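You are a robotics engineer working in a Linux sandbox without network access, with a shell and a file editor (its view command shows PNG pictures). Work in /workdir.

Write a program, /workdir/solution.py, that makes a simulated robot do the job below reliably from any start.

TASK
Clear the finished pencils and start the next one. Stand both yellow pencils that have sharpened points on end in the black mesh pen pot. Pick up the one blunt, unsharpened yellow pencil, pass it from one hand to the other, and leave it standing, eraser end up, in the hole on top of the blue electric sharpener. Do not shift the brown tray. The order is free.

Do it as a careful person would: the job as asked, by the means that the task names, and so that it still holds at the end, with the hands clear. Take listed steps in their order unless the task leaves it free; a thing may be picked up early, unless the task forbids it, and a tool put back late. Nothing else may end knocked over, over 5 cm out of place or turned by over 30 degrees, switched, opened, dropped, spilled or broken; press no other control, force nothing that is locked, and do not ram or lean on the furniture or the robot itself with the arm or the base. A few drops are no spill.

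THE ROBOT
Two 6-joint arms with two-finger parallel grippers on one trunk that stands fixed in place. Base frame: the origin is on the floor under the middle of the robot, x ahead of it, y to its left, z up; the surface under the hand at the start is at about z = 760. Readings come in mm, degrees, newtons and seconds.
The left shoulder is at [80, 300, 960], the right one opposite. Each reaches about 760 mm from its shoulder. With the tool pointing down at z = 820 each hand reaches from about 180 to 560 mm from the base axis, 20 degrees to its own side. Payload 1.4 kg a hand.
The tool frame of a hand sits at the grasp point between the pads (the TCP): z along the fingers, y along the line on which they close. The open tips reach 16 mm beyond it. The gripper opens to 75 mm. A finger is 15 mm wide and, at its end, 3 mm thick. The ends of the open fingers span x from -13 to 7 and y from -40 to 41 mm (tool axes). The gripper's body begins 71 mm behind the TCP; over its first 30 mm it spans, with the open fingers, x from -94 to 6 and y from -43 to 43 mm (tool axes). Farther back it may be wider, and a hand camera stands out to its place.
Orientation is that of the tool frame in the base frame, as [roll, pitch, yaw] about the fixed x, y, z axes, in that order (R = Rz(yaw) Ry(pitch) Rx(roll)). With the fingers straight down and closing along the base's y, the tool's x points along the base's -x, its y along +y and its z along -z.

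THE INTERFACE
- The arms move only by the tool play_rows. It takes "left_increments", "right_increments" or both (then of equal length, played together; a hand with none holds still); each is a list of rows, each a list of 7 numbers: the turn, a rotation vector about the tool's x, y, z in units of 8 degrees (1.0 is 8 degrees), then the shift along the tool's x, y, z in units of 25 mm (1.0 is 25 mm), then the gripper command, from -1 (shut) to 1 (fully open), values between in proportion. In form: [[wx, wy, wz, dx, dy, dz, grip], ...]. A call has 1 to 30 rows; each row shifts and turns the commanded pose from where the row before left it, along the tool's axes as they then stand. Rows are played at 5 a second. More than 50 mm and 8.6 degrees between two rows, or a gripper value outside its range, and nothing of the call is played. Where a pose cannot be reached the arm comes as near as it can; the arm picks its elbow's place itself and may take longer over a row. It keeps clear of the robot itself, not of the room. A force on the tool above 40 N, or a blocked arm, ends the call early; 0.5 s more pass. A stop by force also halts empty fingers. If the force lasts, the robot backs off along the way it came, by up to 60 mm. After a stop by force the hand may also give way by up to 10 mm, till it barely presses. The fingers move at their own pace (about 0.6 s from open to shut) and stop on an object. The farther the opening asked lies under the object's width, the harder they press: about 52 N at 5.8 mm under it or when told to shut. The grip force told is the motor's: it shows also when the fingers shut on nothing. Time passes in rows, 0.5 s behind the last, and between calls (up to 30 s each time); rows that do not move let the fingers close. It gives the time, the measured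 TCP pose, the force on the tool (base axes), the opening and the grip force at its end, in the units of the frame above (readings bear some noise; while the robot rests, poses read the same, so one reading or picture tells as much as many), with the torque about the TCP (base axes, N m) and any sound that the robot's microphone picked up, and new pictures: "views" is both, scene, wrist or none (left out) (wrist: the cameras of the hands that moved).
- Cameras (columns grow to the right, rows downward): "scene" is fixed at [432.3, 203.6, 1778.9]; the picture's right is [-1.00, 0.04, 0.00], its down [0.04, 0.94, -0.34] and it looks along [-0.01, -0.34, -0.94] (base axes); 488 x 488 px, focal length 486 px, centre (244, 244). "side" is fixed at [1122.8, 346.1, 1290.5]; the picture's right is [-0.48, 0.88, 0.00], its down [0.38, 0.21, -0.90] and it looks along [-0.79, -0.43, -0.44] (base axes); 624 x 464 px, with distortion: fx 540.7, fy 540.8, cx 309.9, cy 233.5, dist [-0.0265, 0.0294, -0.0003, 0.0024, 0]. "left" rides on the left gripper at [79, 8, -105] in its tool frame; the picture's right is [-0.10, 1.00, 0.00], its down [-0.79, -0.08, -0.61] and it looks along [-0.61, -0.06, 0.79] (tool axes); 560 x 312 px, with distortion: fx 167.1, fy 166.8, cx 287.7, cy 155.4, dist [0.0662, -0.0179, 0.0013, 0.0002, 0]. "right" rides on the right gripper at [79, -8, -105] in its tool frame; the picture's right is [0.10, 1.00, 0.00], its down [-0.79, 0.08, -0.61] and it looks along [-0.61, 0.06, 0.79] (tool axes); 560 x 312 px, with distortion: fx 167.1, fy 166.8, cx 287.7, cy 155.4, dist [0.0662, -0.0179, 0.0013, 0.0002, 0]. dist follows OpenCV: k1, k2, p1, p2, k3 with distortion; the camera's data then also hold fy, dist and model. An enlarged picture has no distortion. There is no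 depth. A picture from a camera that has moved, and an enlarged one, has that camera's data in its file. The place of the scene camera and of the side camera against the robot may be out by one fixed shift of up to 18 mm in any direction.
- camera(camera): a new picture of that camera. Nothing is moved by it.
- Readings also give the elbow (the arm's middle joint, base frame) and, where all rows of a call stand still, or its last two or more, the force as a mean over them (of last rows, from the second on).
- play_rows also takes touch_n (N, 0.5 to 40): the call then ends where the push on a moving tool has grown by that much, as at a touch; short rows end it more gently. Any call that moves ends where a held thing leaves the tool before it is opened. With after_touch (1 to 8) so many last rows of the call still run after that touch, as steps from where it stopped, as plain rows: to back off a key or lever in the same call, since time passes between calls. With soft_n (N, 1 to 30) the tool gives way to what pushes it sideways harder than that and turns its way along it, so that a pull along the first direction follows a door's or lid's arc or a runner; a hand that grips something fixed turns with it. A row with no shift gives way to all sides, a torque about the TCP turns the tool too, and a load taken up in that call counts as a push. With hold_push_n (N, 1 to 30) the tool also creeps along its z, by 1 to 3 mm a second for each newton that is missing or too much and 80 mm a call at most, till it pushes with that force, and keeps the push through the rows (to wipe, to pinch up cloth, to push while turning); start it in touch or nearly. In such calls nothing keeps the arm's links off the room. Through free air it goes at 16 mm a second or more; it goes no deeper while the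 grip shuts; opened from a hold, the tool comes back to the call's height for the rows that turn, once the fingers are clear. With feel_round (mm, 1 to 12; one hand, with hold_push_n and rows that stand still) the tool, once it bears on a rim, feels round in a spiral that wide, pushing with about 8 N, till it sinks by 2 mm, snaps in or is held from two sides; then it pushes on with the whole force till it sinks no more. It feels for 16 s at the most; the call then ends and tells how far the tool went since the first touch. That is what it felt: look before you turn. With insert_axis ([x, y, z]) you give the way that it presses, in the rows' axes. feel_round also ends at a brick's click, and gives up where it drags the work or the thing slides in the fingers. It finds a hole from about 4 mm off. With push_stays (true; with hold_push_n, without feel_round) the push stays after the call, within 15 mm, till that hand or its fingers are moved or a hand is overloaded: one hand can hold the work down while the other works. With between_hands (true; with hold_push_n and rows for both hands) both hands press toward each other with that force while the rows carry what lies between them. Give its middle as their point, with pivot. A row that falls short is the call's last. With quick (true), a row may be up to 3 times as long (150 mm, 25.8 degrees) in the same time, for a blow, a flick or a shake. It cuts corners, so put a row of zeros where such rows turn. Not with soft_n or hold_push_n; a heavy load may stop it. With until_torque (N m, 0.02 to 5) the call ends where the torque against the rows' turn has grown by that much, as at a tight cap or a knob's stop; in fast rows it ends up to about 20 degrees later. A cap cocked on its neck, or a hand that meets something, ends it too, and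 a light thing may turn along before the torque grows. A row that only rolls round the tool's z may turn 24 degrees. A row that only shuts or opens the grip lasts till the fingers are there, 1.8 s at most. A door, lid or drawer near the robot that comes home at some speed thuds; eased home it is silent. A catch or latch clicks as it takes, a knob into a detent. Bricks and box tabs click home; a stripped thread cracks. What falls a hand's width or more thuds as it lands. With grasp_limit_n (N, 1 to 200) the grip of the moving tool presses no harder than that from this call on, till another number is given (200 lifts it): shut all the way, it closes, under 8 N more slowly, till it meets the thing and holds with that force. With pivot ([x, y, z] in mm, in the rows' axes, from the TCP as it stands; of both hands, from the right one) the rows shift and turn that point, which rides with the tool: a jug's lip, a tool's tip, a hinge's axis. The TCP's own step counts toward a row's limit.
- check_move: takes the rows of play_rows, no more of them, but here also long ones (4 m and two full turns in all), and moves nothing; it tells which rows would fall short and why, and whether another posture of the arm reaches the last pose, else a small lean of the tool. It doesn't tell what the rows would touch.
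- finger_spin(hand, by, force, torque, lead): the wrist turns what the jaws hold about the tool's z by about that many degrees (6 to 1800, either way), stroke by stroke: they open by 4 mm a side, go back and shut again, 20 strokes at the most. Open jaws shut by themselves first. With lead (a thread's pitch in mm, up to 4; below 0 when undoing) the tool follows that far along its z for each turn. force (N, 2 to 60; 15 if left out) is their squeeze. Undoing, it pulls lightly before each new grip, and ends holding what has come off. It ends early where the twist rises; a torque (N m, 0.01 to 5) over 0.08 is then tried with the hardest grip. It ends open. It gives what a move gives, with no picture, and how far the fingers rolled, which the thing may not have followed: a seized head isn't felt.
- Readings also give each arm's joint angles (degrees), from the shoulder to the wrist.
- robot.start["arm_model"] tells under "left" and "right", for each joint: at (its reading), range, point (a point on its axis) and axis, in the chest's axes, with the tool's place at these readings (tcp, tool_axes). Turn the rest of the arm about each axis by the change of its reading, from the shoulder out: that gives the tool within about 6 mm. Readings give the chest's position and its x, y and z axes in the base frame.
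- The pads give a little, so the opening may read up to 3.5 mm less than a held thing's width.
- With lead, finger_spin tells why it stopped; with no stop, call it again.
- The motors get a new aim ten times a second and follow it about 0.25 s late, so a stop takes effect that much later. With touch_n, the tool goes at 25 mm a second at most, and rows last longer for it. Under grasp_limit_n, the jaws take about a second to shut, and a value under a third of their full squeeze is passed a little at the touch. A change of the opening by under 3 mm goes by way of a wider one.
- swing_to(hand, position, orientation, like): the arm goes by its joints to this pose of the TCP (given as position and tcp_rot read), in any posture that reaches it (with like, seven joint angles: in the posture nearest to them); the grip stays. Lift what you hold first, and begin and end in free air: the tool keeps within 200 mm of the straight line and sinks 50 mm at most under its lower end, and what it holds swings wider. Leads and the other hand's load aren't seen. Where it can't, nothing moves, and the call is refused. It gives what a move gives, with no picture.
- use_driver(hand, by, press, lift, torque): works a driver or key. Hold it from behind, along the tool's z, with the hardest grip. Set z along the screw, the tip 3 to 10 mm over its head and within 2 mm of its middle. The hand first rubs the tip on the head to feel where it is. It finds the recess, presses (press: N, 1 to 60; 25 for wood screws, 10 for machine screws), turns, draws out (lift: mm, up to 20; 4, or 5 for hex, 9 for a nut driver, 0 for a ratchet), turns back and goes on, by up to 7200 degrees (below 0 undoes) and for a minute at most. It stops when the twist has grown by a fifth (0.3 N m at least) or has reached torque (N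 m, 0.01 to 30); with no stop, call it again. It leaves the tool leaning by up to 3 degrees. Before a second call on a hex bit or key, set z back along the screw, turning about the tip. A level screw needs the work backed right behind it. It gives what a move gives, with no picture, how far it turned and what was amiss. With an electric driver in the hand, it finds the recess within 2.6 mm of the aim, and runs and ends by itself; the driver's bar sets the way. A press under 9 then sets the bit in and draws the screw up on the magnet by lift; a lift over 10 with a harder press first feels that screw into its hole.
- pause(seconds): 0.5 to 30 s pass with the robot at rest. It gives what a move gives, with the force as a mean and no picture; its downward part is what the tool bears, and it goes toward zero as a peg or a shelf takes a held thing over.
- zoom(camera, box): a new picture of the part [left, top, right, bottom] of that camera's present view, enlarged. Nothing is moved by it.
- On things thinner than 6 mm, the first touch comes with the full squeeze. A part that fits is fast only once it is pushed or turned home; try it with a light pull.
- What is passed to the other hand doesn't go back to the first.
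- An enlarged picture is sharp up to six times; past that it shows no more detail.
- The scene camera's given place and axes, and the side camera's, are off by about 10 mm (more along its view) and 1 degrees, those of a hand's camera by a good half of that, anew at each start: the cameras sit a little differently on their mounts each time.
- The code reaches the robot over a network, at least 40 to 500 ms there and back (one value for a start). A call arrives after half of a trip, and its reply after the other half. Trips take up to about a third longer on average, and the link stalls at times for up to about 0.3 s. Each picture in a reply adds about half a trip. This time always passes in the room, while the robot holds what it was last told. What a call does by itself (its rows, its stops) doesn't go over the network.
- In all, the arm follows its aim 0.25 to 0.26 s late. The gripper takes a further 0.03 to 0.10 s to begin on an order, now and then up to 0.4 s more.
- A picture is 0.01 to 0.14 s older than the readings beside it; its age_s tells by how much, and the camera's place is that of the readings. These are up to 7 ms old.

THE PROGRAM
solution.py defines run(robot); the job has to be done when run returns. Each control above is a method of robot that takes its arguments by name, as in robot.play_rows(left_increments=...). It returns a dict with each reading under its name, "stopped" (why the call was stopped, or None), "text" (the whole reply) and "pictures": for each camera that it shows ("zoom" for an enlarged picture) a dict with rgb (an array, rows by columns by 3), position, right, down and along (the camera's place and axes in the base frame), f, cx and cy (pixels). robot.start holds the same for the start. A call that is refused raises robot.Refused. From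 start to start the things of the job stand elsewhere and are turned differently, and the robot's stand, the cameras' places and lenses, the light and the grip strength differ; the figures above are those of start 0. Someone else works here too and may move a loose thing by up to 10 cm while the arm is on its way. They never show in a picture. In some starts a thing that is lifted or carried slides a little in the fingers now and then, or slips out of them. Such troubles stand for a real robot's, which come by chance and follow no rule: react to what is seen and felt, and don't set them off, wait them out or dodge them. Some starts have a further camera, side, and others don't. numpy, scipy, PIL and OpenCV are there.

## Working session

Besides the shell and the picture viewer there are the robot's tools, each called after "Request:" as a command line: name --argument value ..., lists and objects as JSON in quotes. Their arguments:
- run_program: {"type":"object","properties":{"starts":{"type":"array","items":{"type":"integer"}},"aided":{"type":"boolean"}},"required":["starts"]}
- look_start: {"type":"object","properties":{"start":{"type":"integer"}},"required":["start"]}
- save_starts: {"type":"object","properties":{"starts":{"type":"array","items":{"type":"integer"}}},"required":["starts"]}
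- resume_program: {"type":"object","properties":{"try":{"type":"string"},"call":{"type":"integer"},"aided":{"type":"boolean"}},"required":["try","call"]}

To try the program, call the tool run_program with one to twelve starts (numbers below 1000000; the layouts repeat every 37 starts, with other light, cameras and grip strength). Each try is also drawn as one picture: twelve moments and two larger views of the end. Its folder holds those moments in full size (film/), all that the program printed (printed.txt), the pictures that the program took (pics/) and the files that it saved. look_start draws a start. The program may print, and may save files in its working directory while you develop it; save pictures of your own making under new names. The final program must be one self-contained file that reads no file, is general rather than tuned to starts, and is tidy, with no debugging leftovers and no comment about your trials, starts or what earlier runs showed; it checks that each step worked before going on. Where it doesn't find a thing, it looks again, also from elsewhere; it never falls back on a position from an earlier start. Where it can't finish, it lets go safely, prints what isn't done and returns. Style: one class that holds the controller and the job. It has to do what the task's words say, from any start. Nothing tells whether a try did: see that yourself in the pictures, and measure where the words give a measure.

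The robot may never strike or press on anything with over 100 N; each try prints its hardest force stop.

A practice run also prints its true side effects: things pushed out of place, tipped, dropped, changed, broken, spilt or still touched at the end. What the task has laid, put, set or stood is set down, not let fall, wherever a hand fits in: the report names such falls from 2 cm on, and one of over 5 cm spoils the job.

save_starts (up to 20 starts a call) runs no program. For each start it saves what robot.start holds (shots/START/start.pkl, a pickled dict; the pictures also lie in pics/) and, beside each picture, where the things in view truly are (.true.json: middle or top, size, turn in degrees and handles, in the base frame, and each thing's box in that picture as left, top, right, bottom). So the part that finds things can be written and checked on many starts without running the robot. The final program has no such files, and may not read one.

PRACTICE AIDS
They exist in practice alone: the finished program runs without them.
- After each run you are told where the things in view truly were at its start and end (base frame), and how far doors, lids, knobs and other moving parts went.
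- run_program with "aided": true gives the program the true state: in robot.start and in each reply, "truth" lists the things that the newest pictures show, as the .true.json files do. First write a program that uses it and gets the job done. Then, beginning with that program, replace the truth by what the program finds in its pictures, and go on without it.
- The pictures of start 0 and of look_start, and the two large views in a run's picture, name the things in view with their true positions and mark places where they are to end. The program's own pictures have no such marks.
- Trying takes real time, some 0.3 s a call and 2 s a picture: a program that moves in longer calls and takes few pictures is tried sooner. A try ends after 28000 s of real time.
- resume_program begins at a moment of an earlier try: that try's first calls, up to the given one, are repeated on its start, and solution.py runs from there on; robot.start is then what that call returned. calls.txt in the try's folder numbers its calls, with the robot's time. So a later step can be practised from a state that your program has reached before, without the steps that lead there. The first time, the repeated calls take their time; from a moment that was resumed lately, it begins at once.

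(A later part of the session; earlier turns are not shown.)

```bash
cd /workdir; cat src/04_finding.py
```

```text
# --------------------------------------------------------- finding pencils
# A pencil shows as its paint: a yellow stripe that stops short of the eraser and of a sharpened point.

def stripe_scores(views, segments):
    """For each segment, the share of its visible length that looks like a pencil's paint."""
    points = points_along(segments, 16)
    hits, weights = np.zeros(len(segments)), np.full(len(segments), 4.0)
    for view in views:
        across = 8 * unit(np.cross(direction(segments)[:, None], points - eye(view)))
        middle, left, right = (sample(view.yellow, pixels(view, points + k * across)) for k in (0, -1, 1))
        seen = visible(view, points)
        hits += (np.clip((middle - np.maximum(left, right)) / 30, 0, 1) * seen).sum(1)
        weights += seen.sum(1)
    return hits / weights


def yellow_stripes(view):
    """Stripes as long as a pencil's paint, the clearest first, as segments at half the tray's height."""
    grid = desk_grid(TRAY_HEIGHT / 2)
    image = np.where(visible(view, grid), sample(view.yellow, pixels(view, grid)), -100).astype(np.float32)
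    middle, half = grid.mean((0, 1)), norm(np.ptp(grid, axis=(0, 1))) / 2
    u, v = np.meshgrid(*[np.arange(-half, half, CELL)] * 2, indexing="ij")
    found = []
    for angle in range(0, 180, 3):
        points = middle + u[..., None] * heading(angle) + v[..., None] * heading(angle + 90)
        turned = cv2.blur(sample(image, (points - grid[0, 0])[..., 1::-1] / CELL, -100), (1, 3))
        ridge = turned - np.maximum(np.roll(turned, 4, 1), np.roll(turned, -4, 1))
        score = cv2.blur(np.clip(ridge / 30, 0, 1) * np.clip(turned / 30, 0, 1), (1, int(150 / CELL)))
        peaks = (score > 0.45) & (score == cv2.dilate(score, np.ones((31, 7))))
        found += [(s, p + np.outer([-75, 75], heading(angle))) for s, p in zip(score[peaks], points[peaks])]
    stripes = []
    for _, ends in sorted(found, key=lambda item: -item[0]):
        if all((distance_to_segment(points_along(ends, 10), other) < 12).mean() < 0.4 for other in stripes):
            stripes.append(ends)
    return stripes


def between_edges(view, points, across):
    """How far the middle between the paint's two edges lies from each point, and whether both edges are crisp.

    Unlike the paint's brightest line, this middle doesn't depend on which facets are lit.
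    """
    t = np.arange(-45, 46) / 5
    colour = sample(view.rgb, pixels(view, points[:, None] + t[:, None] * across)).astype(float)
    rise = ndimage.gaussian_filter(colour @ [1, 1, -2] / (colour.sum(2) + 30), (1.5, 2.0), order=(0, 1))
    middles, halves = np.arange(20, len(t) - 20)[:, None], np.arange(16, 21)
    edges = np.sqrt(np.clip(rise[:, middles - halves], 0, None) * np.clip(-rise[:, middles + halves], 0, None)).max(2)
    return t[20 + edges.argmax(1)], edges.max(1) > 0.045


def trace_paint(view, ends, reach):
    """Follows the paint within `reach` of a segment.

    Returns a point at each end of the stretch seen, at the segment's distance,
    and for each whether the paint really stops there; or None.
    """
    middle, along = ends.mean(0), direction(ends)
    s, t = np.arange(-135.0, 136.0), np.arange(-reach - 12, reach + 12.1, 0.5)
    across = unit(np.cross(along, middle - eye(view)))
    grid = middle + s[:, None, None] * along + t[:, None] * across
    yellow = cv2.blur(sample(view.yellow, pixels(view, grid)), (7, 1))
    ridge = np.clip(yellow - np.maximum(np.roll(yellow, 15, 1), np.roll(yellow, -15, 1)), 0, None) * visible(view, grid)
    first, last = combinations(*[np.arange(-reach, reach + 0.1)] * 2)
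    lines = (first + last)[:, None] / 2 + (last - first)[:, None] * s / 150
    columns = np.clip(np.rint(2 * (lines - t[0])), 8, len(t) - 9).astype(int)
    rows = np.arange(len(s))
    column = columns[(np.minimum(ridge[rows, columns], 60) @ np.clip((110 - np.abs(s)) / 35, 0, 1)).argmax()]
    window = column[:, None] + np.arange(-8, 9)
    strength = ridge[rows[:, None], window].max(1)
    runs, _ = ndimage.label(ndimage.binary_closing(strength > max(12, 0.3 * np.sort(strength)[-30]), np.ones(9)))
    sizes = np.bincount(runs)
    stretch = np.isin(runs, 1 + np.flatnonzero(sizes[1:] >= 18)) & (strength > 12)
    if stretch.sum() < 30:
        return None
    weights = np.clip(ridge[rows[:, None], window] - 0.3 * strength[:, None], 1e-6, None)
    centres, usable = (weights * t[window]).sum(1) / weights.sum(1), stretch
    offsets, crisp = between_edges(view, grid[rows, column], across)
    if (crisp & stretch).sum() > max(30, 0.5 * stretch.sum()):
        centres, usable = t[column] + offsets, crisp & stretch
    trust = usable * 1.0
    for _ in range(4):
        line = np.polyval(np.polyfit(s, centres, 1, w=trust), s)
        trust = usable / (1 + ((centres - line) / 0.7) ** 2)
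    spine = middle + s[:, None] * along + line[:, None] * across
    level = np.mean([sample(view.yellow, pixels(view, spine + k * across)) for k in (-1.5, 0, 1.5)], 0)
    seen = visible(view, spine)
    tips, stops = [], []
    for way, end in ((-1, rows[stretch][0]), (1, rows[stretch][-1])):
        near = np.clip(end + way * np.arange(-34, 13), 0, len(s) - 1)
        paint, beyond = np.percentile(level[near[:20]], 60), np.median(level[near[-8:]])
        edge = max(np.flatnonzero(level[near] > (paint + max(beyond, 0.15 * paint)) / 2), default=0)
        tips.append(spine[near[edge]] + 0.5 * way * along)
        stops.append(bool(seen[near[max(edge - 5, 0):edge + 6]].all() and paint - beyond > 15 and 10 < edge < 42))
    return np.array(tips), stops


def fit_paint(views, ends, spread, reach, stretch=30.0, axes=np.eye(3)):
    """The paint's ends that best suit the views, and whether each was seen.

    They are held to the guess `ends` by `spread` (mm along the axes), and to its length by `stretch`.
    """
    guess = ends
    for reach in (reach, 4.0):
        traces = [(view, *trace) for view in views if (trace := trace_paint(view, ends, reach))]

        def misses(state):
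            trial = state.reshape(2, 3)
            along, found = direction(trial), [[(length(trial) - length(guess)) / stretch]]
            for view, tips, stops in traces:
                plane = unit(np.cross(along, trial[0] - eye(view)))
                sights = unit(tips - eye(view))
                blur = np.hypot(0.7, 0.5 * norm(tips - eye(view)) / view.K[0, 0])
                found += [(tips - eye(view)) @ plane / blur, ((trial - eye(view)) * np.cross(plane, sights)).sum(1) * stops / (2 * blur)]
            return np.concatenate([np.arcsinh(np.concatenate(found)), ((trial - guess) @ axes / spread).ravel()])

        ends = least_squares(misses, ends.ravel()).x.reshape(2, 3)
    return ends, np.any([[False, False]] + [stops for _, _, stops in traces], 0)


def paint_of(ends, blunt):
    return ends + np.array([[BARE_END], [0 if blunt else -BARE_END]]) * direction(ends)[..., None, :]


def pencil_of(paint, blunt):
    """The ends of the pencil that has this paint."""
    last = paint[1] if blunt else paint.mean(0) + PENCIL_LENGTH / 2 * direction(paint)
    return last + np.outer([-PENCIL_LENGTH, 0], direction(paint))


def goes_on(views, paint):
    """How much the stretch beyond the paint's last end stands out from both its sides, as an eraser does."""
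    points, found = paint[1] + np.outer(np.arange(4, 18), direction(paint)), [0.0]
    for view in views:
        across = 7 * unit(np.cross(direction(paint), points - eye(view)))
        middle, left, right = (sample(view.rgb, pixels(view, points + k * across)).astype(float) for k in (0, -1, 1))
        found += list((np.minimum(norm(middle - left), norm(middle - right)) / (norm(middle) + 60))[visible(view, points)])
    return np.mean(found)


def lying_pencil(view, stripe, others):
    """The pencil that is a stripe in one view, at the heights that other views show; or None."""
    trace = trace_paint(view, stripe, 6.0)
    if trace is None:
        return None
    first, last = combinations(*[np.arange(0, 170, 4)] * 2)
    segments = at_height(view, trace[0], DESK + np.c_[first, last])
    scores = stripe_scores(others, segments) - 0.001 * np.abs(first - last)
    paint, seen = fit_paint([view, *others], segments[scores.argmax()], 30.0, 6.0)
    blunt = length(paint) > PENCIL_LENGTH - 1.5 * BARE_END
    if goes_on([view], paint) > goes_on([view], paint[::-1]):
        paint = paint[::-1]
    ends = pencil_of(paint, blunt)
    if scores.max() < 0.45 or not seen.all() or abs(length(paint) - length(paint_of(ends, blunt))) > 7:
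        return None
    if ends[:, 2].max() < DESK + PENCIL_RADIUS + 3:
        ends[:, 2] = DESK + PENCIL_RADIUS
    return SimpleNamespace(ends=ends, blunt=blunt)


def follow_pencil(views, ends, blunt, spread, reach, axes=np.eye(3)):
    """A known pencil's ends, set right by new views; None if they don't show it there."""
    paint, _ = fit_paint(views, paint_of(ends, blunt), np.array(spread), reach, 1.0, axes)
    return pencil_of(paint, blunt) if stripe_scores(views, paint[None])[0] > 0.4 else None


def held_pencil(views, tool, ends, blunt):
    """The ends of a pencil that may have slid and swung between the pads; or None."""
    slide, sink, swing = combinations(np.arange(-40, 41, 10), (-8, -4, 0, 4, 8), np.arange(-100, 101, 2))
    pad, across = apply(tool, PAD), tool[:3, 1]
    moved = ends - pad + (np.outer(slide, direction(ends)) + np.outer(sink, np.cross(direction(ends), across)))[:, None]
    moved = pad + moved @ turn(across, -swing)
    scores = stripe_scores(views, paint_of(moved, blunt)) - 0.002 * np.abs(swing) - 0.002 * np.abs(slide)
    return follow_pencil(views, moved[scores.argmax()], blunt, (15, 2.5, 15), 8.0, tool[:3, :3])


def potted_pencils(views, rim):
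    """The pencils that stand on the pot's floor and lean on its rim, foot last."""
    x, y, way = combinations(np.arange(-36, 37, 6), np.arange(-36, 37, 6), np.arange(0, 360, 4))
    inside = np.hypot(x, y) < POT_RADIUS - 3
    feet = rim + np.c_[x, y, 0 * x + POT_FLOOR - POT_HEIGHT][inside]
    rests = rim + (POT_RADIUS - 5) * heading(way[inside])
    ends = np.stack([feet + PENCIL_LENGTH * unit(rests - feet), feet], 1)
    showing = np.stack([paint_of(ends, False)[:, 0], rests], 1)
    scores, found = stripe_scores(views, showing), []
    while len(found) < 2 and scores.max() > 0.55:
        best = scores.argmax()
        found.append(ends[best])
        scores[np.median(distance_to_segment(points_along(showing, 5), ends[best]), 1) < 7] = 0
    return found


def seated_pencil(views, hole):
    """The ends of the blunt pencil if it stands on the floor of the hole, eraser up; or None."""
    ends = hole + np.outer([PENCIL_LENGTH - HOLE_DEPTH, -HOLE_DEPTH], Z)
    showing, seen = fit_paint(views, np.array([paint_of(ends, True)[0], hole]), np.array([8, 8, 30]), 8.0)
    upright = stripe_scores(views, showing[None])[0] > 0.5 and norm(showing[1, :2] - hole[:2]) < 6
    return ends if upright and seen[0] and norm(showing[0] - paint_of(ends, True)[0]) < 12 else None


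# ---------------------------------------------- finding pot and sharpener
# The pot's rim and the sharpener's top panel are dark, level, rounded rectangles in brighter surroundings:
# centre (3), heading, half lengths of the straight sides (2) and corner radius.

POT_SPREAD = np.array([10, 10, 10, 1e-3, 1e-3, 1e-3, 5])
PANEL_SPREAD = np.array([10, 10, 10, 10, 5, 5, 5])
KEEP_SIZE = np.array([1, 1, 0.01, 1, 0.01, 0.01, 0.01])
SHIFT_ONLY = np.array([10, 10, 3, 0.5, 0.02, 0.02, 0.02])


def outline(shape, count=72):
    """Points all round a rounded rectangle, and their outward normals."""
    spokes = heading(np.arange(count) * 360 / count) * 0.7 * (norm(shape[4:6]) + 2 * shape[6])
    core = np.clip(spokes, -np.r_[shape[4:6], 0], np.r_[shape[4:6], 0])
    normals, R = unit(spokes - core), turn(Z, shape[3])
    return shape[:3] + (core + shape[6] * normals) @ R.T, normals @ R.T


def brightening(view, inner, outer):
    """How much brighter a picture is at the outer points than at the inner ones, from -1 to 1."""
    a, b = (sample(view.grey, pixels(view, p)) for p in (inner, outer))
    return (b - a) / (a + b + 20) * visible(view, inner) * visible(view, outer)


def fit_outline(views, shape, spread, reach=6.0):
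    """The shape that best follows dark-to-bright edges, and the share of its visible outline that does."""
    guess, share = shape, 0.0
    for reach in (reach, 3.0, 2.0):
        points, normals = outline(shape)
        offsets = np.arange(-reach, reach + 0.01, 0.2)
        probes = points[:, None] + offsets[:, None] * normals[:, None]
        edges, seen = [], 10
        for view in views:
            step = normals[:, None] * max(0.7, norm(shape[:3] - eye(view)) / view.K[0, 0])
            rise = sample(view.grey, pixels(view, probes + step)) - sample(view.grey, pixels(view, probes - step))
            best = rise.argmax(1)
            edge, clear = probes[np.arange(len(best)), best], visible(view, probes).all(1)
            good = clear & (best > 0) & (best < len(offsets) - 1) & (brightening(view, edge - step[:, 0], edge + step[:, 0]) > 0.12)
            edges.append((view, edge[good], good))
            seen += clear.sum()

        def misses(state):
            points, normals = outline(state)
            found = []
            for view, edge, good in edges:
                plane = unit(np.cross(np.cross(Z, normals[good]), edge - eye(view)))
                found.append(((points[good] - edge) * plane).sum(1) / np.hypot(0.5, norm(state[:3] - eye(view)) / view.K[0, 0]))
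            return np.concatenate([np.arcsinh(np.concatenate(found)), (state - guess) / spread])

        fit = least_squares(misses, shape)
        shape, share = fit.x, (np.abs(fit.fun[:-7]) < 1.2).sum() / seen
    return shape, share


def pot_guess(view):
    """The rim over the dark disc that best shows the pot's silhouette."""
    feet = desk_grid(0)[::2, ::2].reshape(-1, 3)
    feet = feet[sample(view.grey, pixels(view, feet), 255) < 0.6 * np.percentile(view.grey, 85)]
    if not len(feet):
        return None
    rim = feet + POT_HEIGHT * Z
    edges = [brightening(view, ring_points(c, POT_RADIUS - 4, 24), ring_points(c, POT_RADIUS + 4, 24)) for c in (feet, rim)]
    filled = brightening(view, ring_points(feet, POT_RADIUS / 2, 24), ring_points(feet, POT_RADIUS + 4, 24))
    score = np.minimum(np.max(edges, 0), 0.3).mean(1) + 0.5 * np.minimum(filled, 0.3).mean(1)
    return np.r_[rim[score.argmax()], 0, 0, 0, POT_RADIUS]


def desk_colour(view):
    """The colour of the bare desk."""
    middle = desk_grid(0)[90:240:4, 220:380:4].reshape(-1, 3)
    colours = sample(view.rgb, pixels(view, middle)).astype(float)
    return np.median(colours[colours.sum(1) >= np.median(colours.sum(1))], 0)


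def sharpener_guess(view):
    """The top panel, as the dark, bluish patch that has the clearest bright frame."""
    grid = desk_grid(SHARPENER_HEIGHT)
    r, g, b = np.moveaxis(sample(view.rgb, pixels(view, grid)) / desk_colour(view), 2, 0)
    blue = cv2.blur(np.clip(b - np.maximum(r, g), 0, 0.12) * (g < 0.7) * visible(view, grid), (int(56 / CELL),) * 2)
    peaks = (blue == cv2.dilate(blue, np.ones((31, 31)))) & (blue > 0)
    dx, dy = combinations(*[np.arange(-18, 19, 3)] * 2)
    centres = (grid[peaks][np.argsort(-blue[peaks])[:5], None] + np.c_[dx, dy, 0 * dx]).reshape(-1, 1, 3)
    if not len(centres):
        return None
    scores = []
    for angle in range(0, 180, 6):
        points, normals = outline(np.r_[0, 0, 0, angle, PANEL], 36)
        scores.append(np.minimum(brightening(view, centres + points - 2.5 * normals, centres + points + 2.5 * normals), 0.3).mean(1))
    angle, centre = np.unravel_index(np.argmax(scores), np.shape(scores))
    return np.r_[centres[centre, 0], 6 * angle, PANEL]


def level_error(views):
    """By how much the views have to rise to show the sharpener's top at its height over the desk."""
    guess = sharpener_guess(views[0])
    panel, share = (None, 0) if guess is None else fit_outline(views, guess, PANEL_SPREAD, 5.0)
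    return DESK + SHARPENER_HEIGHT - panel[2] if share > 0.5 else 0.0


# --------------------------------------------------------------- obstacles
# An obstacle is a map of the distance to its outline on the desk grid, and the height of its top.

def region(mask, height):
    outside, within = (cv2.distanceTransform(m.astype(np.uint8), cv2.DIST_L2, 5) for m in (~mask, mask))
    return np.minimum(outside, 500) * CELL - within * CELL - np.where(mask, -CELL, CELL) / 2, DESK + height


def disc(centre, radius, top):
    return norm(desk_grid(0)[..., :2] - centre[:2]) - radius, top


def large_parts(mask, size):
    """The connected parts of a mask whose extent reaches `size` (mm)."""
    _, labels, stats, _ = cv2.connectedComponentsWithStats(mask.astype(np.uint8))
    return mask & (stats[:, 2:4].max(1) * CELL >= size)[labels]


def rectangle(middle, angle, size):
    """The cells of the desk grid that a turned rectangle covers."""
    return (np.abs((desk_grid(0) - middle) @ turn(Z, angle)[:, :2]) < np.asarray(size) / 2).all(2)


def best_rectangle(image, size, angles, border):
    """The middle and angle of the rectangle that has most of an image inside, and least in a border round it."""
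    offsets, matches = CELL * (np.moveaxis(np.indices((181, 181)), 0, 2) - 90), []
    for angle in angles:
        outside = (np.abs(offsets @ turn(Z, angle)[:2, :2]) - np.asarray(size) / 2).max(2)
        match = cv2.filter2D(np.float32(image), -1, np.float32(2 * (outside < 0) - (outside < border)))
        matches.append((match.max(), match.argmax(), angle))
    _, cell, angle = max(matches)
    return desk_grid(0).reshape(-1, 3)[cell], angle


def fixed_obstacles(view, pencils):
    """Whatever is neither bare desk nor a pencil, the brown tray's walls, and the dark punch in the tray."""
    def colours(height):
        r, g, b = np.moveaxis(sample(view.rgb, pixels(view, desk_grid(height))) / desk_colour(view), 2, 0) + 0.04
        covered = np.any([r < 0] + [distance_to_segment(desk_grid(height), at_height(view, ends, DESK + height)) < 9 for ends in pencils], 0)
        return r, g, covered, (b < 0.62 * r) & (g > 0.48 * r) & (g < 0.9 * r) & ~covered

    r, g, covered, brown_below = colours(0.8 * CLUTTER_HEIGHT)
    thin = g < 0.7 * cv2.morphologyEx(g, cv2.MORPH_CLOSE, np.ones((5, 5)))
    clutter = large_parts(((g < 0.5) | (g < 0.7 * r) | thin) & ~covered, 30) | ~visible(view, desk_grid(0))
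    r, g, covered, brown = colours(TRAY_HEIGHT)
    middle, angle = best_rectangle(brown & brown_below, TRAY_SIZE, np.arange(0, 180, 1.5), 12)
    tray, inner = (rectangle(middle, angle, TRAY_SIZE + more) for more in (2, -12))
    punch = rectangle(*best_rectangle(np.where(inner, ~brown & ~brown_below & ~covered, -1), PUNCH_SIZE, [angle], 0), PUNCH_SIZE)
    return [region(clutter | tray, CLUTTER_HEIGHT), region(tray & ~inner, TRAY_HEIGHT), region(punch, PUNCH_HEIGHT)]
```

```bash
cd /workdir; cat src/05_planning.py dev/debug.py dev/resume.py tools/lib.py tools/v.py build.sh
```

```text
# ---------------------------------------------------------------- clearance

RAISES = np.array([(0, shoulder, elbow, 0, 0, 0) for shoulder, elbow in ((10, 0), (25, 0), (0, 15), (20, 20), (45, 0), (10, 45))])
LOOKOUTS = np.random.default_rng(0).uniform((-50, -35, 22, -45, -72, -103), (85, 70, 125, 88, 72, 103), (40000, 6))
LOOKOUT_HEIGHT, ROUTE_MARGIN = 140.0, 28.0


def make_room(obstacles, clouds):
    """What a hand has to keep clear of: obstacles on the desk, and clouds of points (pencils, the other arm)."""
    return SimpleNamespace(maps=np.dstack([m for m, _ in obstacles]).astype(np.float32), tops=np.array([top for _, top in obstacles]),
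                           cloud=cKDTree(np.vstack([np.zeros((1, 3)), *clouds])))


def arm_cloud(arm, q, opening):
    links = points_along(link_segments(arm, q), 10).reshape(-1, 1, 3) + LINK_RADIUS * np.vstack([np.eye(3), -np.eye(3)])
    return np.vstack([apply(forward(arm, q), hand_points(opening)), links.reshape(-1, 3)])


def clearances(room, points):
    """How far points are from each obstacle, from the trunk, and from the clouds."""
    cloud = np.minimum(room.cloud.query(points, distance_upper_bound=80)[0], 80) - 6
    return np.concatenate([np.maximum(room.maps[grid_cells(points)], points[..., 2:] - room.tops),
                           points[..., :1] - TRUNK_FRONT, cloud[..., None]], -1)


def clearance(room, points):
    return clearances(room, points).min(-1)


def arm_clearances(arm, room, T, opening):
    """The clearances of hand and links at each pose, and last that from the desk, which only the fingers may touch."""
    points = apply(T, hand_points(opening))
    links = points_along(link_segments(arm, joints_for(arm, T))[..., 1:, :, :], 4)
    links = np.maximum(links, [TRUNK_FRONT + 100, -np.inf, 0])
    gaps = np.minimum(clearances(room, points).min(-2), clearances(room, links).min((-2, -3)) - LINK_RADIUS)
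    return np.concatenate([gaps, points[..., 2 * len(FINGER):, 2:].min(-2) - DESK - 4], -1)


def arm_clearance(arm, room, T, opening=OPENING):
    return arm_clearances(arm, room, T, opening).min(-1)


def find_route(arm, room, start, goal, load, margin):
    """Joint angles from start to goal, by way of raised postures if need be, that keep arm and load (tool frame) clear.

    A stretch may come as near to an obstacle as start or goal are, if it begins or ends there.
    """
    def gaps(q):
        T = forward(arm, q)
        points = apply(T, np.vstack([FINGER, load]))
        return np.minimum(arm_clearances(arm, room, T, OPENING), np.dstack([clearances(room, points), points[..., 2] - DESK]).min(1))

    park = mirrored(arm.hand, PARK)
    stops = [park] + [stop for q in (start, goal) for stop in (*(q - RAISES), np.r_[q[0], park[1:]], np.r_[q[0], park[1:3], q[3:]])]
    nodes = np.vstack([start, goal, np.clip(stops, JOINT_LOW + 8, JOINT_HIGH - 8)])
    needed = np.minimum(gaps(nodes) - 3, margin)
    needed[2:] = margin
    cost, checked = np.abs(nodes[:, None] - nodes).max(-1) + 15, set()
    while (before := dijkstra(cost, indices=1, return_predecessors=True)[1])[0] >= 0:
        route = [0]
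        while route[-1] != 1:
            route.append(before[route[-1]])
        for a, b in zip(route, route[1:]):
            if (a, b) not in checked and (gaps(joint_path(arm, nodes[a], nodes[b])) < np.minimum(needed[a], needed[b])).any():
                cost[a, b] = cost[b, a] = 0
                break
            checked.add((a, b))
        else:
            return np.vstack([joint_path(arm, nodes[a], nodes[b]) for a, b in zip(route, route[1:])])
    return None


def plan_views(arm, room, lens, targets, earlier):
    """Postures from which a hand's camera shows a row of targets, from a side that earlier views lack, with their merits.

    `lens` is any view of that camera.
    """
    q = mirrored(arm.hand, LOOKOUTS)
    T = forward(arm, q)
    cameras = T @ inverse(lens.tool) @ lens.T
    middle, along = targets.mean(0), unit(targets[-1] - targets[0])
    sights = middle - cameras[:, :3, 3]
    planes = np.cross(along, unit(sights))
    merit = np.minimum(norm(planes), 0.8) * np.clip(-2 * unit(sights)[:, 2], 0.05, 1) / (1 + np.abs(norm(sights) - 200) / 500)
    for view in earlier:
        merit *= 0.05 + np.minimum(norm(np.cross(unit(planes), unit(np.cross(along, middle - eye(view))))), 0.85)
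    shown = visible(lens, apply(lens.T @ inverse(cameras), targets))
    best = np.argsort(-merit * shown.mean(1) ** 3)[:400]
    best = best[(arm_clearance(arm, room, T[best]) > ROUTE_MARGIN + 5) & (apply(T[best], hand_points(OPENING))[..., 2].min(1) > DESK + LOOKOUT_HEIGHT)]
    lines = targets + np.linspace(0.15, 0.9, 12)[:, None, None, None] * (cameras[best, None, :3, 3] - targets)
    merit = merit[best] * (shown[best] & (clearance(room, lines).min(0) > 4)).mean(1) ** 3
    return list(zip(merit, q[best]))


# ---------------------------------------------------------------- planning
# A pencil's frame has its origin at the leading end (the blunt one, or that which goes into the pot) and its x toward
# that end. A grip is this frame in the tool's, with z away from the hand.

SHAFT = np.outer([-PENCIL_LENGTH, 0], X)
REVERSED = pose(turn(Z, 180), SHAFT[0])
HANDS_APART, GRIP_DEPTH = 60.0, 9.0
GRIP_AT, GRIP_TILT, GRIP_FLIP = combinations(np.arange(35, 156, 10), np.arange(-40, 41, 8), (0, 180))


def fingers_reach(down):
    """How far the finger tips go beyond the TCP in a direction of the tool's frame."""
    return (down @ FINGER[FINGER[:, 2] == FINGER_TIP].T).max(-1)


def make_grip(at, tilt, flip, depth):
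    """Held `at` from the leading end and `depth` from the finger tips; that end lies on the camera's side unless flipped."""
    R = turn(Y, -np.asarray(tilt)) @ turn(Z, flip)
    centre = PAD + R[..., 2] * (fingers_reach(R[..., 2]) - depth - R[..., 2] @ PAD)[..., None]
    return pose(R, centre + np.asarray(at)[..., None] * R[..., 0])


def lying_frame(ends):
    return frame(direction(ends), np.cross(direction(ends), Z), ends[..., 1, :])


def lies_flat(ends):
    """Whether a pencil lies on the desk or on a low thing, so that the fingers can't pass below it."""
    return ends[:, 2].max() < DESK + CLUTTER_HEIGHT + 12 and np.ptp(ends[:, 2]) < 12


def hover(arm, T, height=60.0):
    """The pose over a grasp, within the fingers' plane, and drawn toward the shoulder."""
    along = unit(np.cross(T[..., :3, 1], Z))
    inward = (unit(arm.base[:3, 3] - T[..., :3, 3]) * along).sum(-1, keepdims=True)
    return shifted(T, height * (np.cross(along, T[..., :3, 1]) + 0.3 * inward * along))


def reach_merit(arm, *stages):
    """Rates rows of poses by their distance from the joint limits; minus infinity out of reach."""
    room = np.min([joint_room(arm, T) for T in stages], 0)
    return np.where(room > 2, np.minimum(room, 10) + 0.02 * room, -np.inf)


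def gap_merit(gap):
    return np.where(gap > 1, 0.6 * (np.minimum(gap, 15) - 15) + 0.08 * (np.minimum(gap, 35) - 35), -np.inf)


def best_clear(merit, gaps, most=1500):
    """The index and merit of the best choice once `gaps(indices)`, its clearance, is counted in; the index may be None."""
    order = np.argsort(-merit)[:min(most, np.isfinite(merit).sum())]
    best = None, -np.inf
    for first in range(0, len(order), 50):
        chunk = order[first:first + 50]
        if merit[chunk[0]] < best[1] + 1:
            break
        total = merit[chunk] + gap_merit(gaps(chunk))
        if total.max() > best[1]:
            best = chunk[total.argmax()], total.max()
    return best


def best_poses(arm, room, stages, bonus, most=1500):
    """The best of the rows of poses to pass through (or None), and its merit."""
    index, merit = best_clear(reach_merit(arm, *stages) + bonus,
                              lambda k: np.min([arm_clearance(arm, room, T[k]) for T in stages], 0), most)
    return None if index is None else [T[index] for T in stages], merit


def pot_frames(rim, standing):
    """Frames of a pencil on the pot's floor, and a bonus for room inside and for leaning away from the robot."""
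    lean, way, aside = combinations((3, 12, 21), np.arange(0, 360, 30), (-15, 0, 15) if standing else (0,))
    up = unit(Z + np.tan(np.radians(lean))[:, None] * heading(way))
    depth = POT_HEIGHT - POT_FLOOR
    feet = rim - depth / 2 * (Z + up / up[:, 2:]) + aside[:, None] * heading(way + 90) + 3 * Z
    bonus = 0.08 * np.minimum(lean, 12) * np.cos(np.radians(way)) - 0.2 * np.clip(norm((feet - rim)[:, :2]) - 12, 0, None)
    for ends in standing:
        gap = distance_to_segment(points_along(np.stack([feet, feet + PENCIL_LENGTH * up], 1), 30), ends).min(1)
        bonus += 0.4 * (np.minimum(gap, 16) - 16)
    frames = frame(-up, Y, feet)[:, None] @ spin(X, np.arange(0, 360, 12))
    return frames.reshape(-1, 4, 4), np.repeat(bonus, frames.shape[1])


def plan_potting(arm, room, grip, frames, bonus, most=1500):
    """Poses over the pot, at its floor, and drawn back from the pencil."""
    down = frames @ inverse(grip)
    over = shifted(down, -(POT_HEIGHT + 20) * frames[:, :3, 0])
    return best_poses(arm, room, [over, down, shifted(down, 30 * Z - 45 * down[:, :3, 2])], bonus, most)


def plan_seating(arm, room, grip, hole, most=1500):
    """Poses over the sharpener's hole, at its floor, and drawn back from the pencil."""
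    down = frame(-Z, Y, hole - HOLE_DEPTH * Z) @ spin(X, np.arange(0, 360, 5)) @ inverse(grip)
    yaw = np.abs(joints_for(arm, down)[:, 4])
    return best_poses(arm, room, [shifted(down, (HOLE_DEPTH + 30) * Z), down, shifted(down, -55 * down[:, :3, 2])], -0.05 * yaw, most)


def possible_picks(arm, room, ends, reversible):
    """Every way to grasp a lying pencil: merit, grip (and its index), roll about the pencil, ends with the leading one last."""
    flat = lies_flat(ends)
    grips = make_grip(GRIP_AT, GRIP_TILT, GRIP_FLIP, PENCIL_RADIUS if flat else GRIP_DEPTH)
    if flat and ends[:, 2].min() > DESK + CLUTTER_HEIGHT / 2:
        room = SimpleNamespace(**vars(room) | dict(tops=np.r_[ends[:, 2].min() - 15, room.tops[1:]]))
    picks = []
    for way, roll in product((ends, ends[::-1])[:1 + reversible], (0,) if flat else (0, -14, 14)):
        T = lying_frame(way) @ spin(X, roll) @ inverse(grips)
        merit = reach_merit(arm, T, hover(arm, T)) - tilt_cost(flat) - 0.1 * abs(roll)
        k = np.flatnonzero(np.isfinite(merit))
        if len(k):
            merit[k] += gap_merit(np.min([arm_clearance(arm, room, hover(arm, T[k], height)) for height in (0, 30)], 0))
        picks += [SimpleNamespace(hand=arm.hand, merit=merit[k], index=k, grip=grips[k], roll=spin(X, roll), ends=way)
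                  for k in np.flatnonzero(np.isfinite(merit))]
    return picks


def tilt_cost(flat):
    """Tilted finger tips get less hold of a pencil, the more so if it lies flat."""
    return (0.012 if flat else 0.002) * GRIP_TILT**2


def laying_spots(arms, room, uses, reversible):
    """Frames of a pencil on free desk, each with the merit of the best useful grasp there; `uses` rates each arm's grips."""
    x, y, way = combinations(np.arange(330, 640, 25), np.arange(-160, 260, 25), np.arange(0, 360, 20))
    ends = np.c_[x, y, 0 * x + DESK + PENCIL_RADIUS][:, None] + heading(way)[:, None] * [[-PENCIL_LENGTH / 2], [PENCIL_LENGTH / 2]]
    gap = clearance(room, points_along(ends, 20)).min(1)
    ends, gap = ends[gap > 6], gap[gap > 6]
    frames, grips = lying_frame(ends), make_grip(GRIP_AT, GRIP_TILT, GRIP_FLIP, PENCIL_RADIUS)
    merit = np.full(len(frames), -np.inf)
    for hand, use in uses.items():
        use = use - tilt_cost(True)
        for k, way in product(np.argsort(-use)[:min(40, np.isfinite(use).sum())], (np.eye(4), REVERSED)[:1 + reversible]):
            T = frames @ way @ inverse(grips[k])
            better = np.flatnonzero(reach_merit(arms[hand], T) + use[k] > merit + 1)
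            if len(better):
                T = T[better]
                found = reach_merit(arms[hand], T, hover(arms[hand], T)) + use[k] + gap_merit(arm_clearance(arms[hand], room, T) - 4)
                merit[better] = np.maximum(merit[better], found)
    return frames, np.maximum(merit, -40 - 0.05 * norm(ends.mean(1) - [430, 0, DESK])) + 0.2 * np.minimum(gap, 26)


def plan_laying(arm, room, grip, frames, merit):
    """Poses over a spot and with the finger tips on the desk."""
    down = frames @ inverse(grip)
    down[:, 2, 3] = DESK + max(fingers_reach(grip[:3, 2]), grip[:3, 3] @ grip[:3, 2] + PENCIL_RADIUS)
    return best_poses(arm, room, [hover(arm, down), down], merit)


def hands_gap(grip, roll, second_grip):
    """The clearance between a hand that holds a pencil and one that comes to take it, rolled about the pencil."""
    taker = grip @ spin(X, roll) @ inverse(second_grip)
    points = np.vstack([apply(shifted(taker, -back * taker[:3, 2]), hand_points(opening)) for back, opening in ((0, 7), (0, OPENING + 10), (25, OPENING + 10))])
    return cKDTree(hand_points(7)).query(points)[0].min() - 5


def plan_meeting(giver, taker, room, grip, second_grip):
    """The giver's pose for a handover, and the roll about the pencil from which the taker comes; or None."""
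    x, y, z, way, rise, turned = combinations((400, 470, 540), (-40, 30), (900, 950, 1000), np.arange(0, 360, 30), (-50, -25, 0, 25, 50), np.arange(0, 360, 20))
    along = heading(way) * np.cos(np.radians(rise))[:, None] + np.outer(np.sin(np.radians(rise)), Z)
    frames = frame(along, heading(way + 90), np.c_[x, y, z] + PENCIL_LENGTH / 2 * along) @ spin(X, turned)
    bonus = reach_merit(giver, frames @ inverse(grip)) - 0.02 * (z - 900) - 0.02 * np.abs(x - 470)
    frames, bonus = frames[np.isfinite(bonus)], bonus[np.isfinite(bonus)]
    offers, best = frames @ inverse(grip), (-np.inf, None)
    for roll in (120, 180, 240):
        takes = frames @ spin(X, roll) @ inverse(second_grip)
        waits = shifted(takes, -60 * takes[:, :3, 2])

        def gaps(k):
            return np.min([arm_clearance(giver, room, offers[k]), arm_clearance(taker, room, takes[k]), arm_clearance(taker, room, waits[k]),
                           clearance(room, apply(frames[k], points_along(SHAFT, 12))).min(1)], 0) - 15

        k, merit = best_clear(bonus + reach_merit(taker, takes, waits) + gap_merit(hands_gap(grip, roll, second_grip) - 4), gaps)
        if merit > best[0]:
            best = merit, (offers[k], roll)
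    return best[1]




# ================= development only
import pickle, time, functools, traceback, os
np.set_printoptions(suppress=True, linewidth=190, precision=1)
T0 = time.time()
def say(*a): print(*[np.round(x,1) if isinstance(x,(float,np.floating)) else x for x in a], flush=True)
def pdesc(g):
    return f"at{(g[:3,3]-PAD)@g[:3,0]:.1f} ang{np.degrees(np.arctan2(g[2,0],g[0,0])):.1f} y{apply(g,SHAFT)[:,1]} dep{(g[:3,3]-PAD)@g[:3,2]:.1f}"
class Spy:
    def __init__(s, robot): s.robot=robot; s.start=robot.start; s.Refused=robot.Refused; s.n=0; s.pics=0; s.last=robot.start
    def __getattr__(s, name):
        f=getattr(s.robot,name)
        def g(**k):
            s.n+=1; r=f(**k); s.pics+=len(r.get('pictures') or {}); s.last=r
            if r.get('stopped') or 'sound' in r and r['sound']: say('   !!',s.n,name,r.get('stopped'),r.get('sound'),r['text'][:160].replace('\n',' '))
            return r
        return g
class Dev(PencilJob):
    def stamp(s): return f"[c{s.robot.n} p{s.robot.pics} t{s.now['t']:.0f} r{time.time()-T0:.0f}]"
    def placed(s,camera,picture):
        v=super().placed(camera,picture); v.id=s.robot.pics
        if s.lenses:
            d={k:x for k,x in vars(v).items() if k not in('grey','yellow','rgb','free')}
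            d['jpg']=cv2.imencode('.png',v.rgb)[1]; d['free']=cv2.imencode('.png',np.clip(v.free,0,6e4).astype(np.uint16))[1]
            os.makedirs('v',exist_ok=True); pickle.dump(d,open(f'v/{v.id}.pkl','wb'))
        return v
    def snapshot(s):
        d={k:x for k,x in vars(s).items() if k not in('robot','now','tour_views','lenses','obstacles')}
        d['lenses']={c:{k:x for k,x in vars(v).items() if k not in('grey','yellow')} for c,v in s.lenses.items()}
        d['obstacles']=[(m.astype(np.float16),t) for m,t in s.obstacles]; d['n']=s.robot.n; d['pics']=s.robot.pics
        import zlib; open(f's{s.robot.n}.pkl','wb').write(zlib.compress(pickle.dumps(d),1))
    def restore(s,path):
        import zlib; d=pickle.loads(zlib.decompress(open(path,'rb').read())); s.robot.n=d.pop('n'); s.robot.pics=d.pop('pics')
        for v in d['lenses'].values(): v['grey']=v['rgb'].mean(2,dtype=np.float32); v['yellow']=v['grey']
        d['lenses']={c:SimpleNamespace(**v) for c,v in d['lenses'].items()}; d['obstacles']=[(m.astype(np.float32),t) for m,t in d['obstacles']]
        vars(s).update(d)
    def miss(s,hand,T):
        A=s.tool(hand); return f"miss {A[:3,3]-T[:3,3]} {norm(turn_vector(A[:3,:3]@T[:3,:3].T)):.1f}deg F{np.array(s.now[hand+'_force'])}"
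    def try_travel(s,hand,goal):
        r=super().try_travel(hand,goal)
        if not r: say('   no route',hand,s.joints(hand),goal)
        elif np.abs(s.joints(hand)-goal).max()>1.6: say('   travel off',hand,s.joints(hand)-goal,goal)
        return r
    def check_pot(s):
        super().check_pot(); say('   potted',s.robot.pics,*[(e-s.pot[:3]).ravel().round().astype(int).tolist() for e in s.potted])
    def check_sharpener(s):
        super().check_sharpener(); say('   seated',s.robot.pics,s.seated is not None)
    def line(s,hand,goal,step=15.):
        super().line(hand,goal,step)
        if step==6 and VERBOSE: say('   line',hand[0],goal[:3,3],s.miss(hand,goal))
    def glide(s,hand,goal,way,step):
        n=s.robot.n; r=super().glide(hand,goal,way,step)
        if VERBOSE: say('   glide',hand[0],r,s.robot.n-n,s.miss(hand,goal))
        return r
    def set_opening(s,hand,w):
        super().set_opening(hand,w)
        if w==0 and VERBOSE: say('   shut',hand[0],s.now[hand+'_grip_width'],s.now[hand+'_finger_force'])
    def measure_grip(s,views):
        g=s.held.grip; r=super().measure_grip(views)
        say('   grip',[v.id for v in views],pdesc(g),'->',pdesc(s.held.grip) if r is not None else None); return r
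    def choose_pick(s,pencil):
        r=super().choose_pick(pencil); p=r[0]; say('   pick',p.hand,pdesc(p.grip),'roll',turn_vector(p.roll[:3,:3])[0],'merit',p.merit,p.ends[1].round(),'relocate' if r[1] else ''); return r
    def look_round(s):
        super().look_round()
        say('   pot',s.pot[[0,1,2,6]],'shp',s.sharpener[:4],'potted',len(s.potted),'lying',*[('B' if p.blunt else 'S')+str(p.ends.ravel().round().astype(int).tolist()) for p in s.lying])
VERBOSE=True
def _wrap(name):
    f=getattr(Dev,name)
    def g(s,*a,**k):
        say(s.stamp(),name)
        if s.lenses and not s.tour_views: s.snapshot()
        return f(s,*a,**k)
    setattr(Dev,name,g)
for _n in ('calibrate','look_round','pick_up','lay_down','put_in_pot','hand_over','put_in_sharpener'): _wrap(_n)
def run(robot):
    import sys
    out=sys.stdout; sys.stdout=open('log.txt','w')
    job=Dev(Spy(robot))
    try: job.run(); say(job.stamp())
    except Exception: traceback.print_exc(file=sys.stdout); raise
    finally:
        sys.stdout.close(); sys.stdout=out
        print(*[l[:150] for l in open('log.txt') if l.startswith(('Trouble','Done','Not done'))],job.stamp(),sep='')

SNAP='/workdir/runs/007_start0/s189.pkl'
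def run(robot):
    self=Dev(Spy(robot)); self.restore(SNAP)
    global VERBOSE; VERBOSE=False
    hand, room, hole = self.held.hand, self.room(), self.sharpener[:3]
    (over, down, back), _ = self.bring(lambda grip: plan_seating(self.arms[hand], room, grip, hole)[0])
    self.line(hand, over)
    later = [arm_cloud(self.arms[hand], joints_for(self.arms[hand], T), OPENING) for T in (down, back)]
    self.line(hand, shifted(down,(HOLE_DEPTH+14)*Z),8.)
    targets, views = np.vstack([hole,ring_points(hole,45,6),hole + np.outer(np.linspace(20, 90, 5), Z)]), []
    for _ in range(2):
        views += self.look_at(targets, views, later, 15)
    panel, share = fit_outline(views, self.sharpener, SHIFT_ONLY, 3.0)
    self.measure_grip(views); say('panel',panel[:4],share,hole, joints_for(self.arms[hand],down))
    down = frame(-Z, (down @ self.held.grip)[:3, 1], panel[:3] - HOLE_DEPTH * Z) @ inverse(self.held.grip)
    def tip(): return self.held_ends()[1]-panel[:3]
    send=self.send; out=[]
    def spy(*a): send(*a); out.append(tip())
    self.send=spy
    for off in ([0,0],[0,0],[1.2,0],[0,1.2],[-1.2,0],[0,-1.2],[2.4,0],[0,2.4],[-2.4,0],[0,-2.4]):
        D=shifted(down,np.r_[off,0])
        self.line(hand,shifted(self.tool(hand),(26-tip()[2])*Z),4.)
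        self.line(hand,shifted(D,(HOLE_DEPTH+16)*Z),3.); out.clear()
        r=self.glide(hand,shifted(D,(HOLE_DEPTH-8)*Z),-Z,1.8)
        o=np.array(out)-np.r_[off,0]; near=o[(o[:,2]>-2)&(o[:,2]<5)]
        say(off,r,len(o),near.T.round(1).tolist(),o[-1],np.array(self.now[hand+'_force']))
import sys,pickle,glob,time,os,zlib
for f in sorted(glob.glob('/workdir/src/0[1-6]*.py')): exec(compile(open(f).read(),f,'exec'))
sys.path.insert(0,'/workdir/tools')
from mont import mont
np.set_printoptions(suppress=True,linewidth=170,precision=1)
DATA=(2,6,10,11,16,22,23,31)
def revive(d):
    v=SimpleNamespace(**d)
    if 'jpg' in d: v.rgb=cv2.imdecode(v.jpg,-1); v.free=cv2.imdecode(v.free,-1).astype(np.float32)
    if 'clear' in d: v.free=np.where(v.clear>0,FAR,0).astype(np.float32)
    v.grey=v.rgb.mean(2,dtype=np.float32); v.yellow=v.rgb@np.float32([-0.5,1.5,-1.3]); return v
def rundir(run): return run if os.path.isdir(str(run)) else sorted(glob.glob(f'/workdir/runs/{run}*'))[0]
def load(run):
    log,arms,truth=pickle.load(open(rundir(run)+'/log2.pkl','rb'))[:3]
    return [(t,revive(v)) for t,v in log],arms,truth
def V(run,i): return revive(pickle.load(open(f'{rundir(run)}/v/{i}.pkl','rb')))
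def S(run,n): return SimpleNamespace(**pickle.loads(zlib.decompress(open(f'{rundir(run)}/s{n}.pkl','rb').read())))
def true_pencils(tr): return [(t['name'],np.array(t['centre'])+np.outer([-95,95],heading(t['yaw']))) for t in tr if t['name'].endswith('sharpened pencil')]
def poly(im,uv,col=(0,255,0)):
    cv2.polylines(im,[(np.clip(np.asarray(uv),-3e3,3e3)*8).astype(np.int32)],False,col,1,cv2.LINE_AA,3)
def outlined(v):
    im=v.rgb.copy(); im[cv2.morphologyEx(np.uint8(v.free==FAR),cv2.MORPH_GRADIENT,np.ones((2,2)))>0]=(0,255,255); return im
exec(open('/workdir/tools/lib.py').read())
# v.py run cols scale ids
ids=[]
for i in sys.argv[4:]:
    a,_,b=i.partition('-'); ids+=list(range(int(a),int(b or a)+1))
k=float(sys.argv[3]); mont([cv2.resize(outlined(V(sys.argv[1],i)),None,fx=k,fy=k,interpolation=cv2.INTER_AREA) for i in ids],int(sys.argv[2]),'/workdir/view/a.png',ids)
#!/bin/bash
cd /workdir; cat src/0*.py "$@" > solution.py; python3 -m py_compile solution.py && python3 -m pyflakes solution.py 2>/dev/null; wc -l solution.py
```

```bash
cd /workdir; cat runs/013_start103/log.txt; echo ------; cat runs/013_start104/log.txt
```

```text
[c0 p0 t0 r0] calibrate
[c76 p36 t134 r228] look_round
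   pot [ 597.6 -103.   855.2   41.5] shp [484.4 138.4 921.   83.9] potted 0 lying B[507, -300, 824, 697, -294, 819] S[503, -216, 819, 692, -193, 819] S[485, -160, 764, 374, -6, 764]
[c82 p42 t134 r257] pick_up
   pick right at125.0 ang0.0 y[0. 0.] dep4.3 roll 0.0 merit 9.1 [ 485. -160.  764.] 
   glide r False 16 miss [0.7 0.6 4.1] 0.3deg F[-2.  -0.9  6.1]
   shut r 6.8 49.9
[c105 p44 t192 r311] put_in_pot
   grip [45, 46] at125.0 ang0.0 y[0. 0.] dep4.3 -> at128.4 ang0.1 y[1.3 2. ] dep3.1
   line r [ 602.4 -104.3  892.2] miss [-0.3 -0.3 -2.7] 0.7deg F[-0.2 -0.7  2.4]
   travel off left [-0.4 -1.2  1.8 -0.8 -0.3 -0.1] [-53.   31.   22.5  53.1 -15.3 -78.5]
   potted 51 [74, -4, 81, -6, -6, -91] [82, 0, 62, -30, 0, -91]
[c126 p51 t247 r396] look_round
   pot [ 597.8 -103.   855.2   41.4] shp [484.5 138.8 921.   83.6] potted 2 lying B[507, -300, 824, 697, -294, 819] S[503, -216, 819, 692, -193, 819]
[c137 p59 t261 r427] pick_up
   pick right at135.0 ang148.0 y[-0.  0.] dep3.1 roll 0.0 merit 4.3 [ 692. -193.  819.] 
   glide r True 12 miss [ 0.7 -0.1 -0.2] 0.4deg F[-1.6 -0.1  1.4]
   shut r 6.7 49.5
[c155 p61 t296 r467] put_in_pot
   grip [62, 63] at135.0 ang148.0 y[-0.  0.] dep3.1 -> at133.4 ang148.3 y[-0.1 -3.1] dep1.1
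   line r [ 567.5 -110.2  904.5] miss [ 0.8  0.4 -2. ] 0.5deg F[-4.3 -5.1  0.9]
   travel off left [-0.3 -1.6  2.9 -1.   0.2 -0. ] [-53.   31.   22.5  53.1 -15.3 -78.5]
   potted 68 [74, -4, 81, -6, -6, -91] [-36, -69, 75, 18, 6, -91]
[c177 p68 t356 r560] look_round
   pot [ 597.7 -103.   855.2   41.4] shp [484.4 138.8 921.   83.8] potted 2 lying B[507, -300, 824, 697, -294, 819]
[c186 p75 t369 r595] pick_up
   pick right at85.0 ang156.0 y[-0.  0.] dep2.4 roll -14.0 merit 6.3 [ 697. -294.  819.] 
   glide r True 14 miss [-0.2 -0.8 -0.9] 0.2deg F[1.5 1.2 2.5]
   shut r 6.2 50.1
[c206 p77 t404 r634] hand_over
   grip [78, 79] at85.0 ang156.0 y[-0.  0.] dep2.4 -> at83.2 ang156.5 y[ 1.3 -0.1] dep-2.3
   grip [80, 81, 82] at83.2 ang156.5 y[ 1.3 -0.1] dep-2.3 -> at84.3 ang156.3 y[ 1.2 -0.7] dep-2.2
   glide l True 12 miss [ 0.1 -0.8  1.2] 0.4deg F[-2.6  4.5  0.6]
   shut l 6.1 49.9
[c231 p82 t447 r705] put_in_sharpener
   grip [83, 84] at155.0 ang8.0 y[0. 0.] dep0.3 -> at156.7 ang7.4 y[ 0.  -0.1] dep2.0
   grip [85, 86] at156.7 ang7.4 y[ 0.  -0.1] dep2.0 -> at157.3 ang7.9 y[1.4 1. ] dep1.9
   glide l True 17 miss [0.5 0.5 0.3] 0.1deg F[0.5 0.8 1.9]
   seated 88 True
[c269 p88 t530 r805] look_round
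   pot [ 597.7 -102.9  855.2   41.4] shp [484.3 138.3 921.   84. ] potted 2 lying
Done.
[c275 p93 t534 r823]
------
[c0 p0 t0 r0] calibrate
[c76 p36 t130 r217] look_round
   pot [647.6 -15.5 856.1  41.7] shp [517.8 138.5 920.9  83.6] potted 0 lying B[540, -300, 824, 730, -294, 820] S[535, -216, 821, 724, -192, 821] S[393, -50, 764, 577, -97, 764]
[c82 p42 t130 r249] pick_up
   pick right at135.0 ang-8.0 y[0. 0.] dep5.6 roll 0.0 merit 7.9 [393. -50. 764.] 
   glide r False 13 miss [ 0.2 -0.3  3.7] 0.4deg F[-7.  -3.4  1.1]
   shut r 6.7 55.8
[c101 p44 t185 r297] put_in_pot
   grip [45, 46] at135.0 ang-8.0 y[0. 0.] dep5.6 -> at137.4 ang-8.3 y[-0.   0.2] dep5.2
   line r [652.8 -15.3 901.2] miss [ 0.9 -0.4  1.7] 0.4deg F[ 0.5 -0.5  2. ]
   potted 51 [75, -6, 75, -12, 24, -91] [66, -12, 87, 6, 18, -91]
[c121 p51 t236 r376] look_round
   pot [648.1 -15.5 856.1  41.6] shp [518.1 138.9 920.9  83.6] potted 2 lying B[540, -300, 824, 730, -294, 820] S[535, -216, 821, 724, -192, 821]
[c130 p59 t243 r403] pick_up
   pick right at135.0 ang140.0 y[-0.  0.] dep3.6 roll 0.0 merit 3.2 [ 724. -192.  821.] 
   glide r True 15 miss [-1.  -0.2 -1.7] 0.4deg F[ 0.9 -1.5  1.8]
   shut r 6.6 56.2
[c151 p61 t283 r449] put_in_pot
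   grip [62, 63] at135.0 ang140.0 y[-0.  0.] dep3.6 -> at140.8 ang140.9 y[-2.  -0.8] dep2.1
   line r [614.8 -21.9 907.3] miss [ 3.4 -1.2  0.5] 1.2deg F[-10.   -1.2  -0.1]
   potted 68 [71, -3, 75, -12, 36, -91] [-73, -35, 69, 18, 12, -91]
[c169 p68 t329 r527] look_round
   pot [648.2 -15.5 856.1  41.6] shp [518.1 138.9 920.9  83.6] potted 2 lying B[540, -300, 824, 730, -294, 820]
[c177 p75 t336 r548] pick_up
   pick right at95.0 ang148.0 y[-0.  0.] dep3.1 roll -14.0 merit 5.4 [ 730. -294.  820.] 
   glide r True 14 miss [-2.9 -0.2 -2.1] 0.5deg F[-12.5  -1.3   1.1]
   shut r 6.2 56.0
[c197 p77 t367 r584] hand_over
   grip [78, 79] at95.0 ang148.0 y[-0.  0.] dep3.1 -> at96.3 ang148.4 y[1.1 0.9] dep3.6
   grip [80, 81, 82] at96.3 ang148.4 y[1.1 0.9] dep3.6 -> at95.4 ang148.3 y[0.4 2. ] dep3.2
   glide l True 13 miss [ 0.2 -0.1 -1.4] 0.1deg F[-1.8  2.5  2.2]
   shut l 6.1 56.2
[c222 p82 t405 r660] put_in_sharpener
   grip [83, 84] at155.0 ang8.0 y[0. 0.] dep0.3 -> at156.2 ang8.3 y[ 0.  -0.1] dep-2.4
   grip [85, 86] at156.2 ang8.3 y[ 0.  -0.1] dep-2.4 -> at155.6 ang8.5 y[-0.2  0.4] dep-2.2
   glide l True 18 miss [ 0.3 -0.5  0.4] 0.2deg F[2.4 0.4 2.9]
   seated 88 True
[c262 p88 t489 r761] look_round
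   pot [648.2 -15.5 856.1  41.6] shp [518.2 139.  920.9  83.7] potted 2 lying
Done.
[c269 p93 t500 r780]
```

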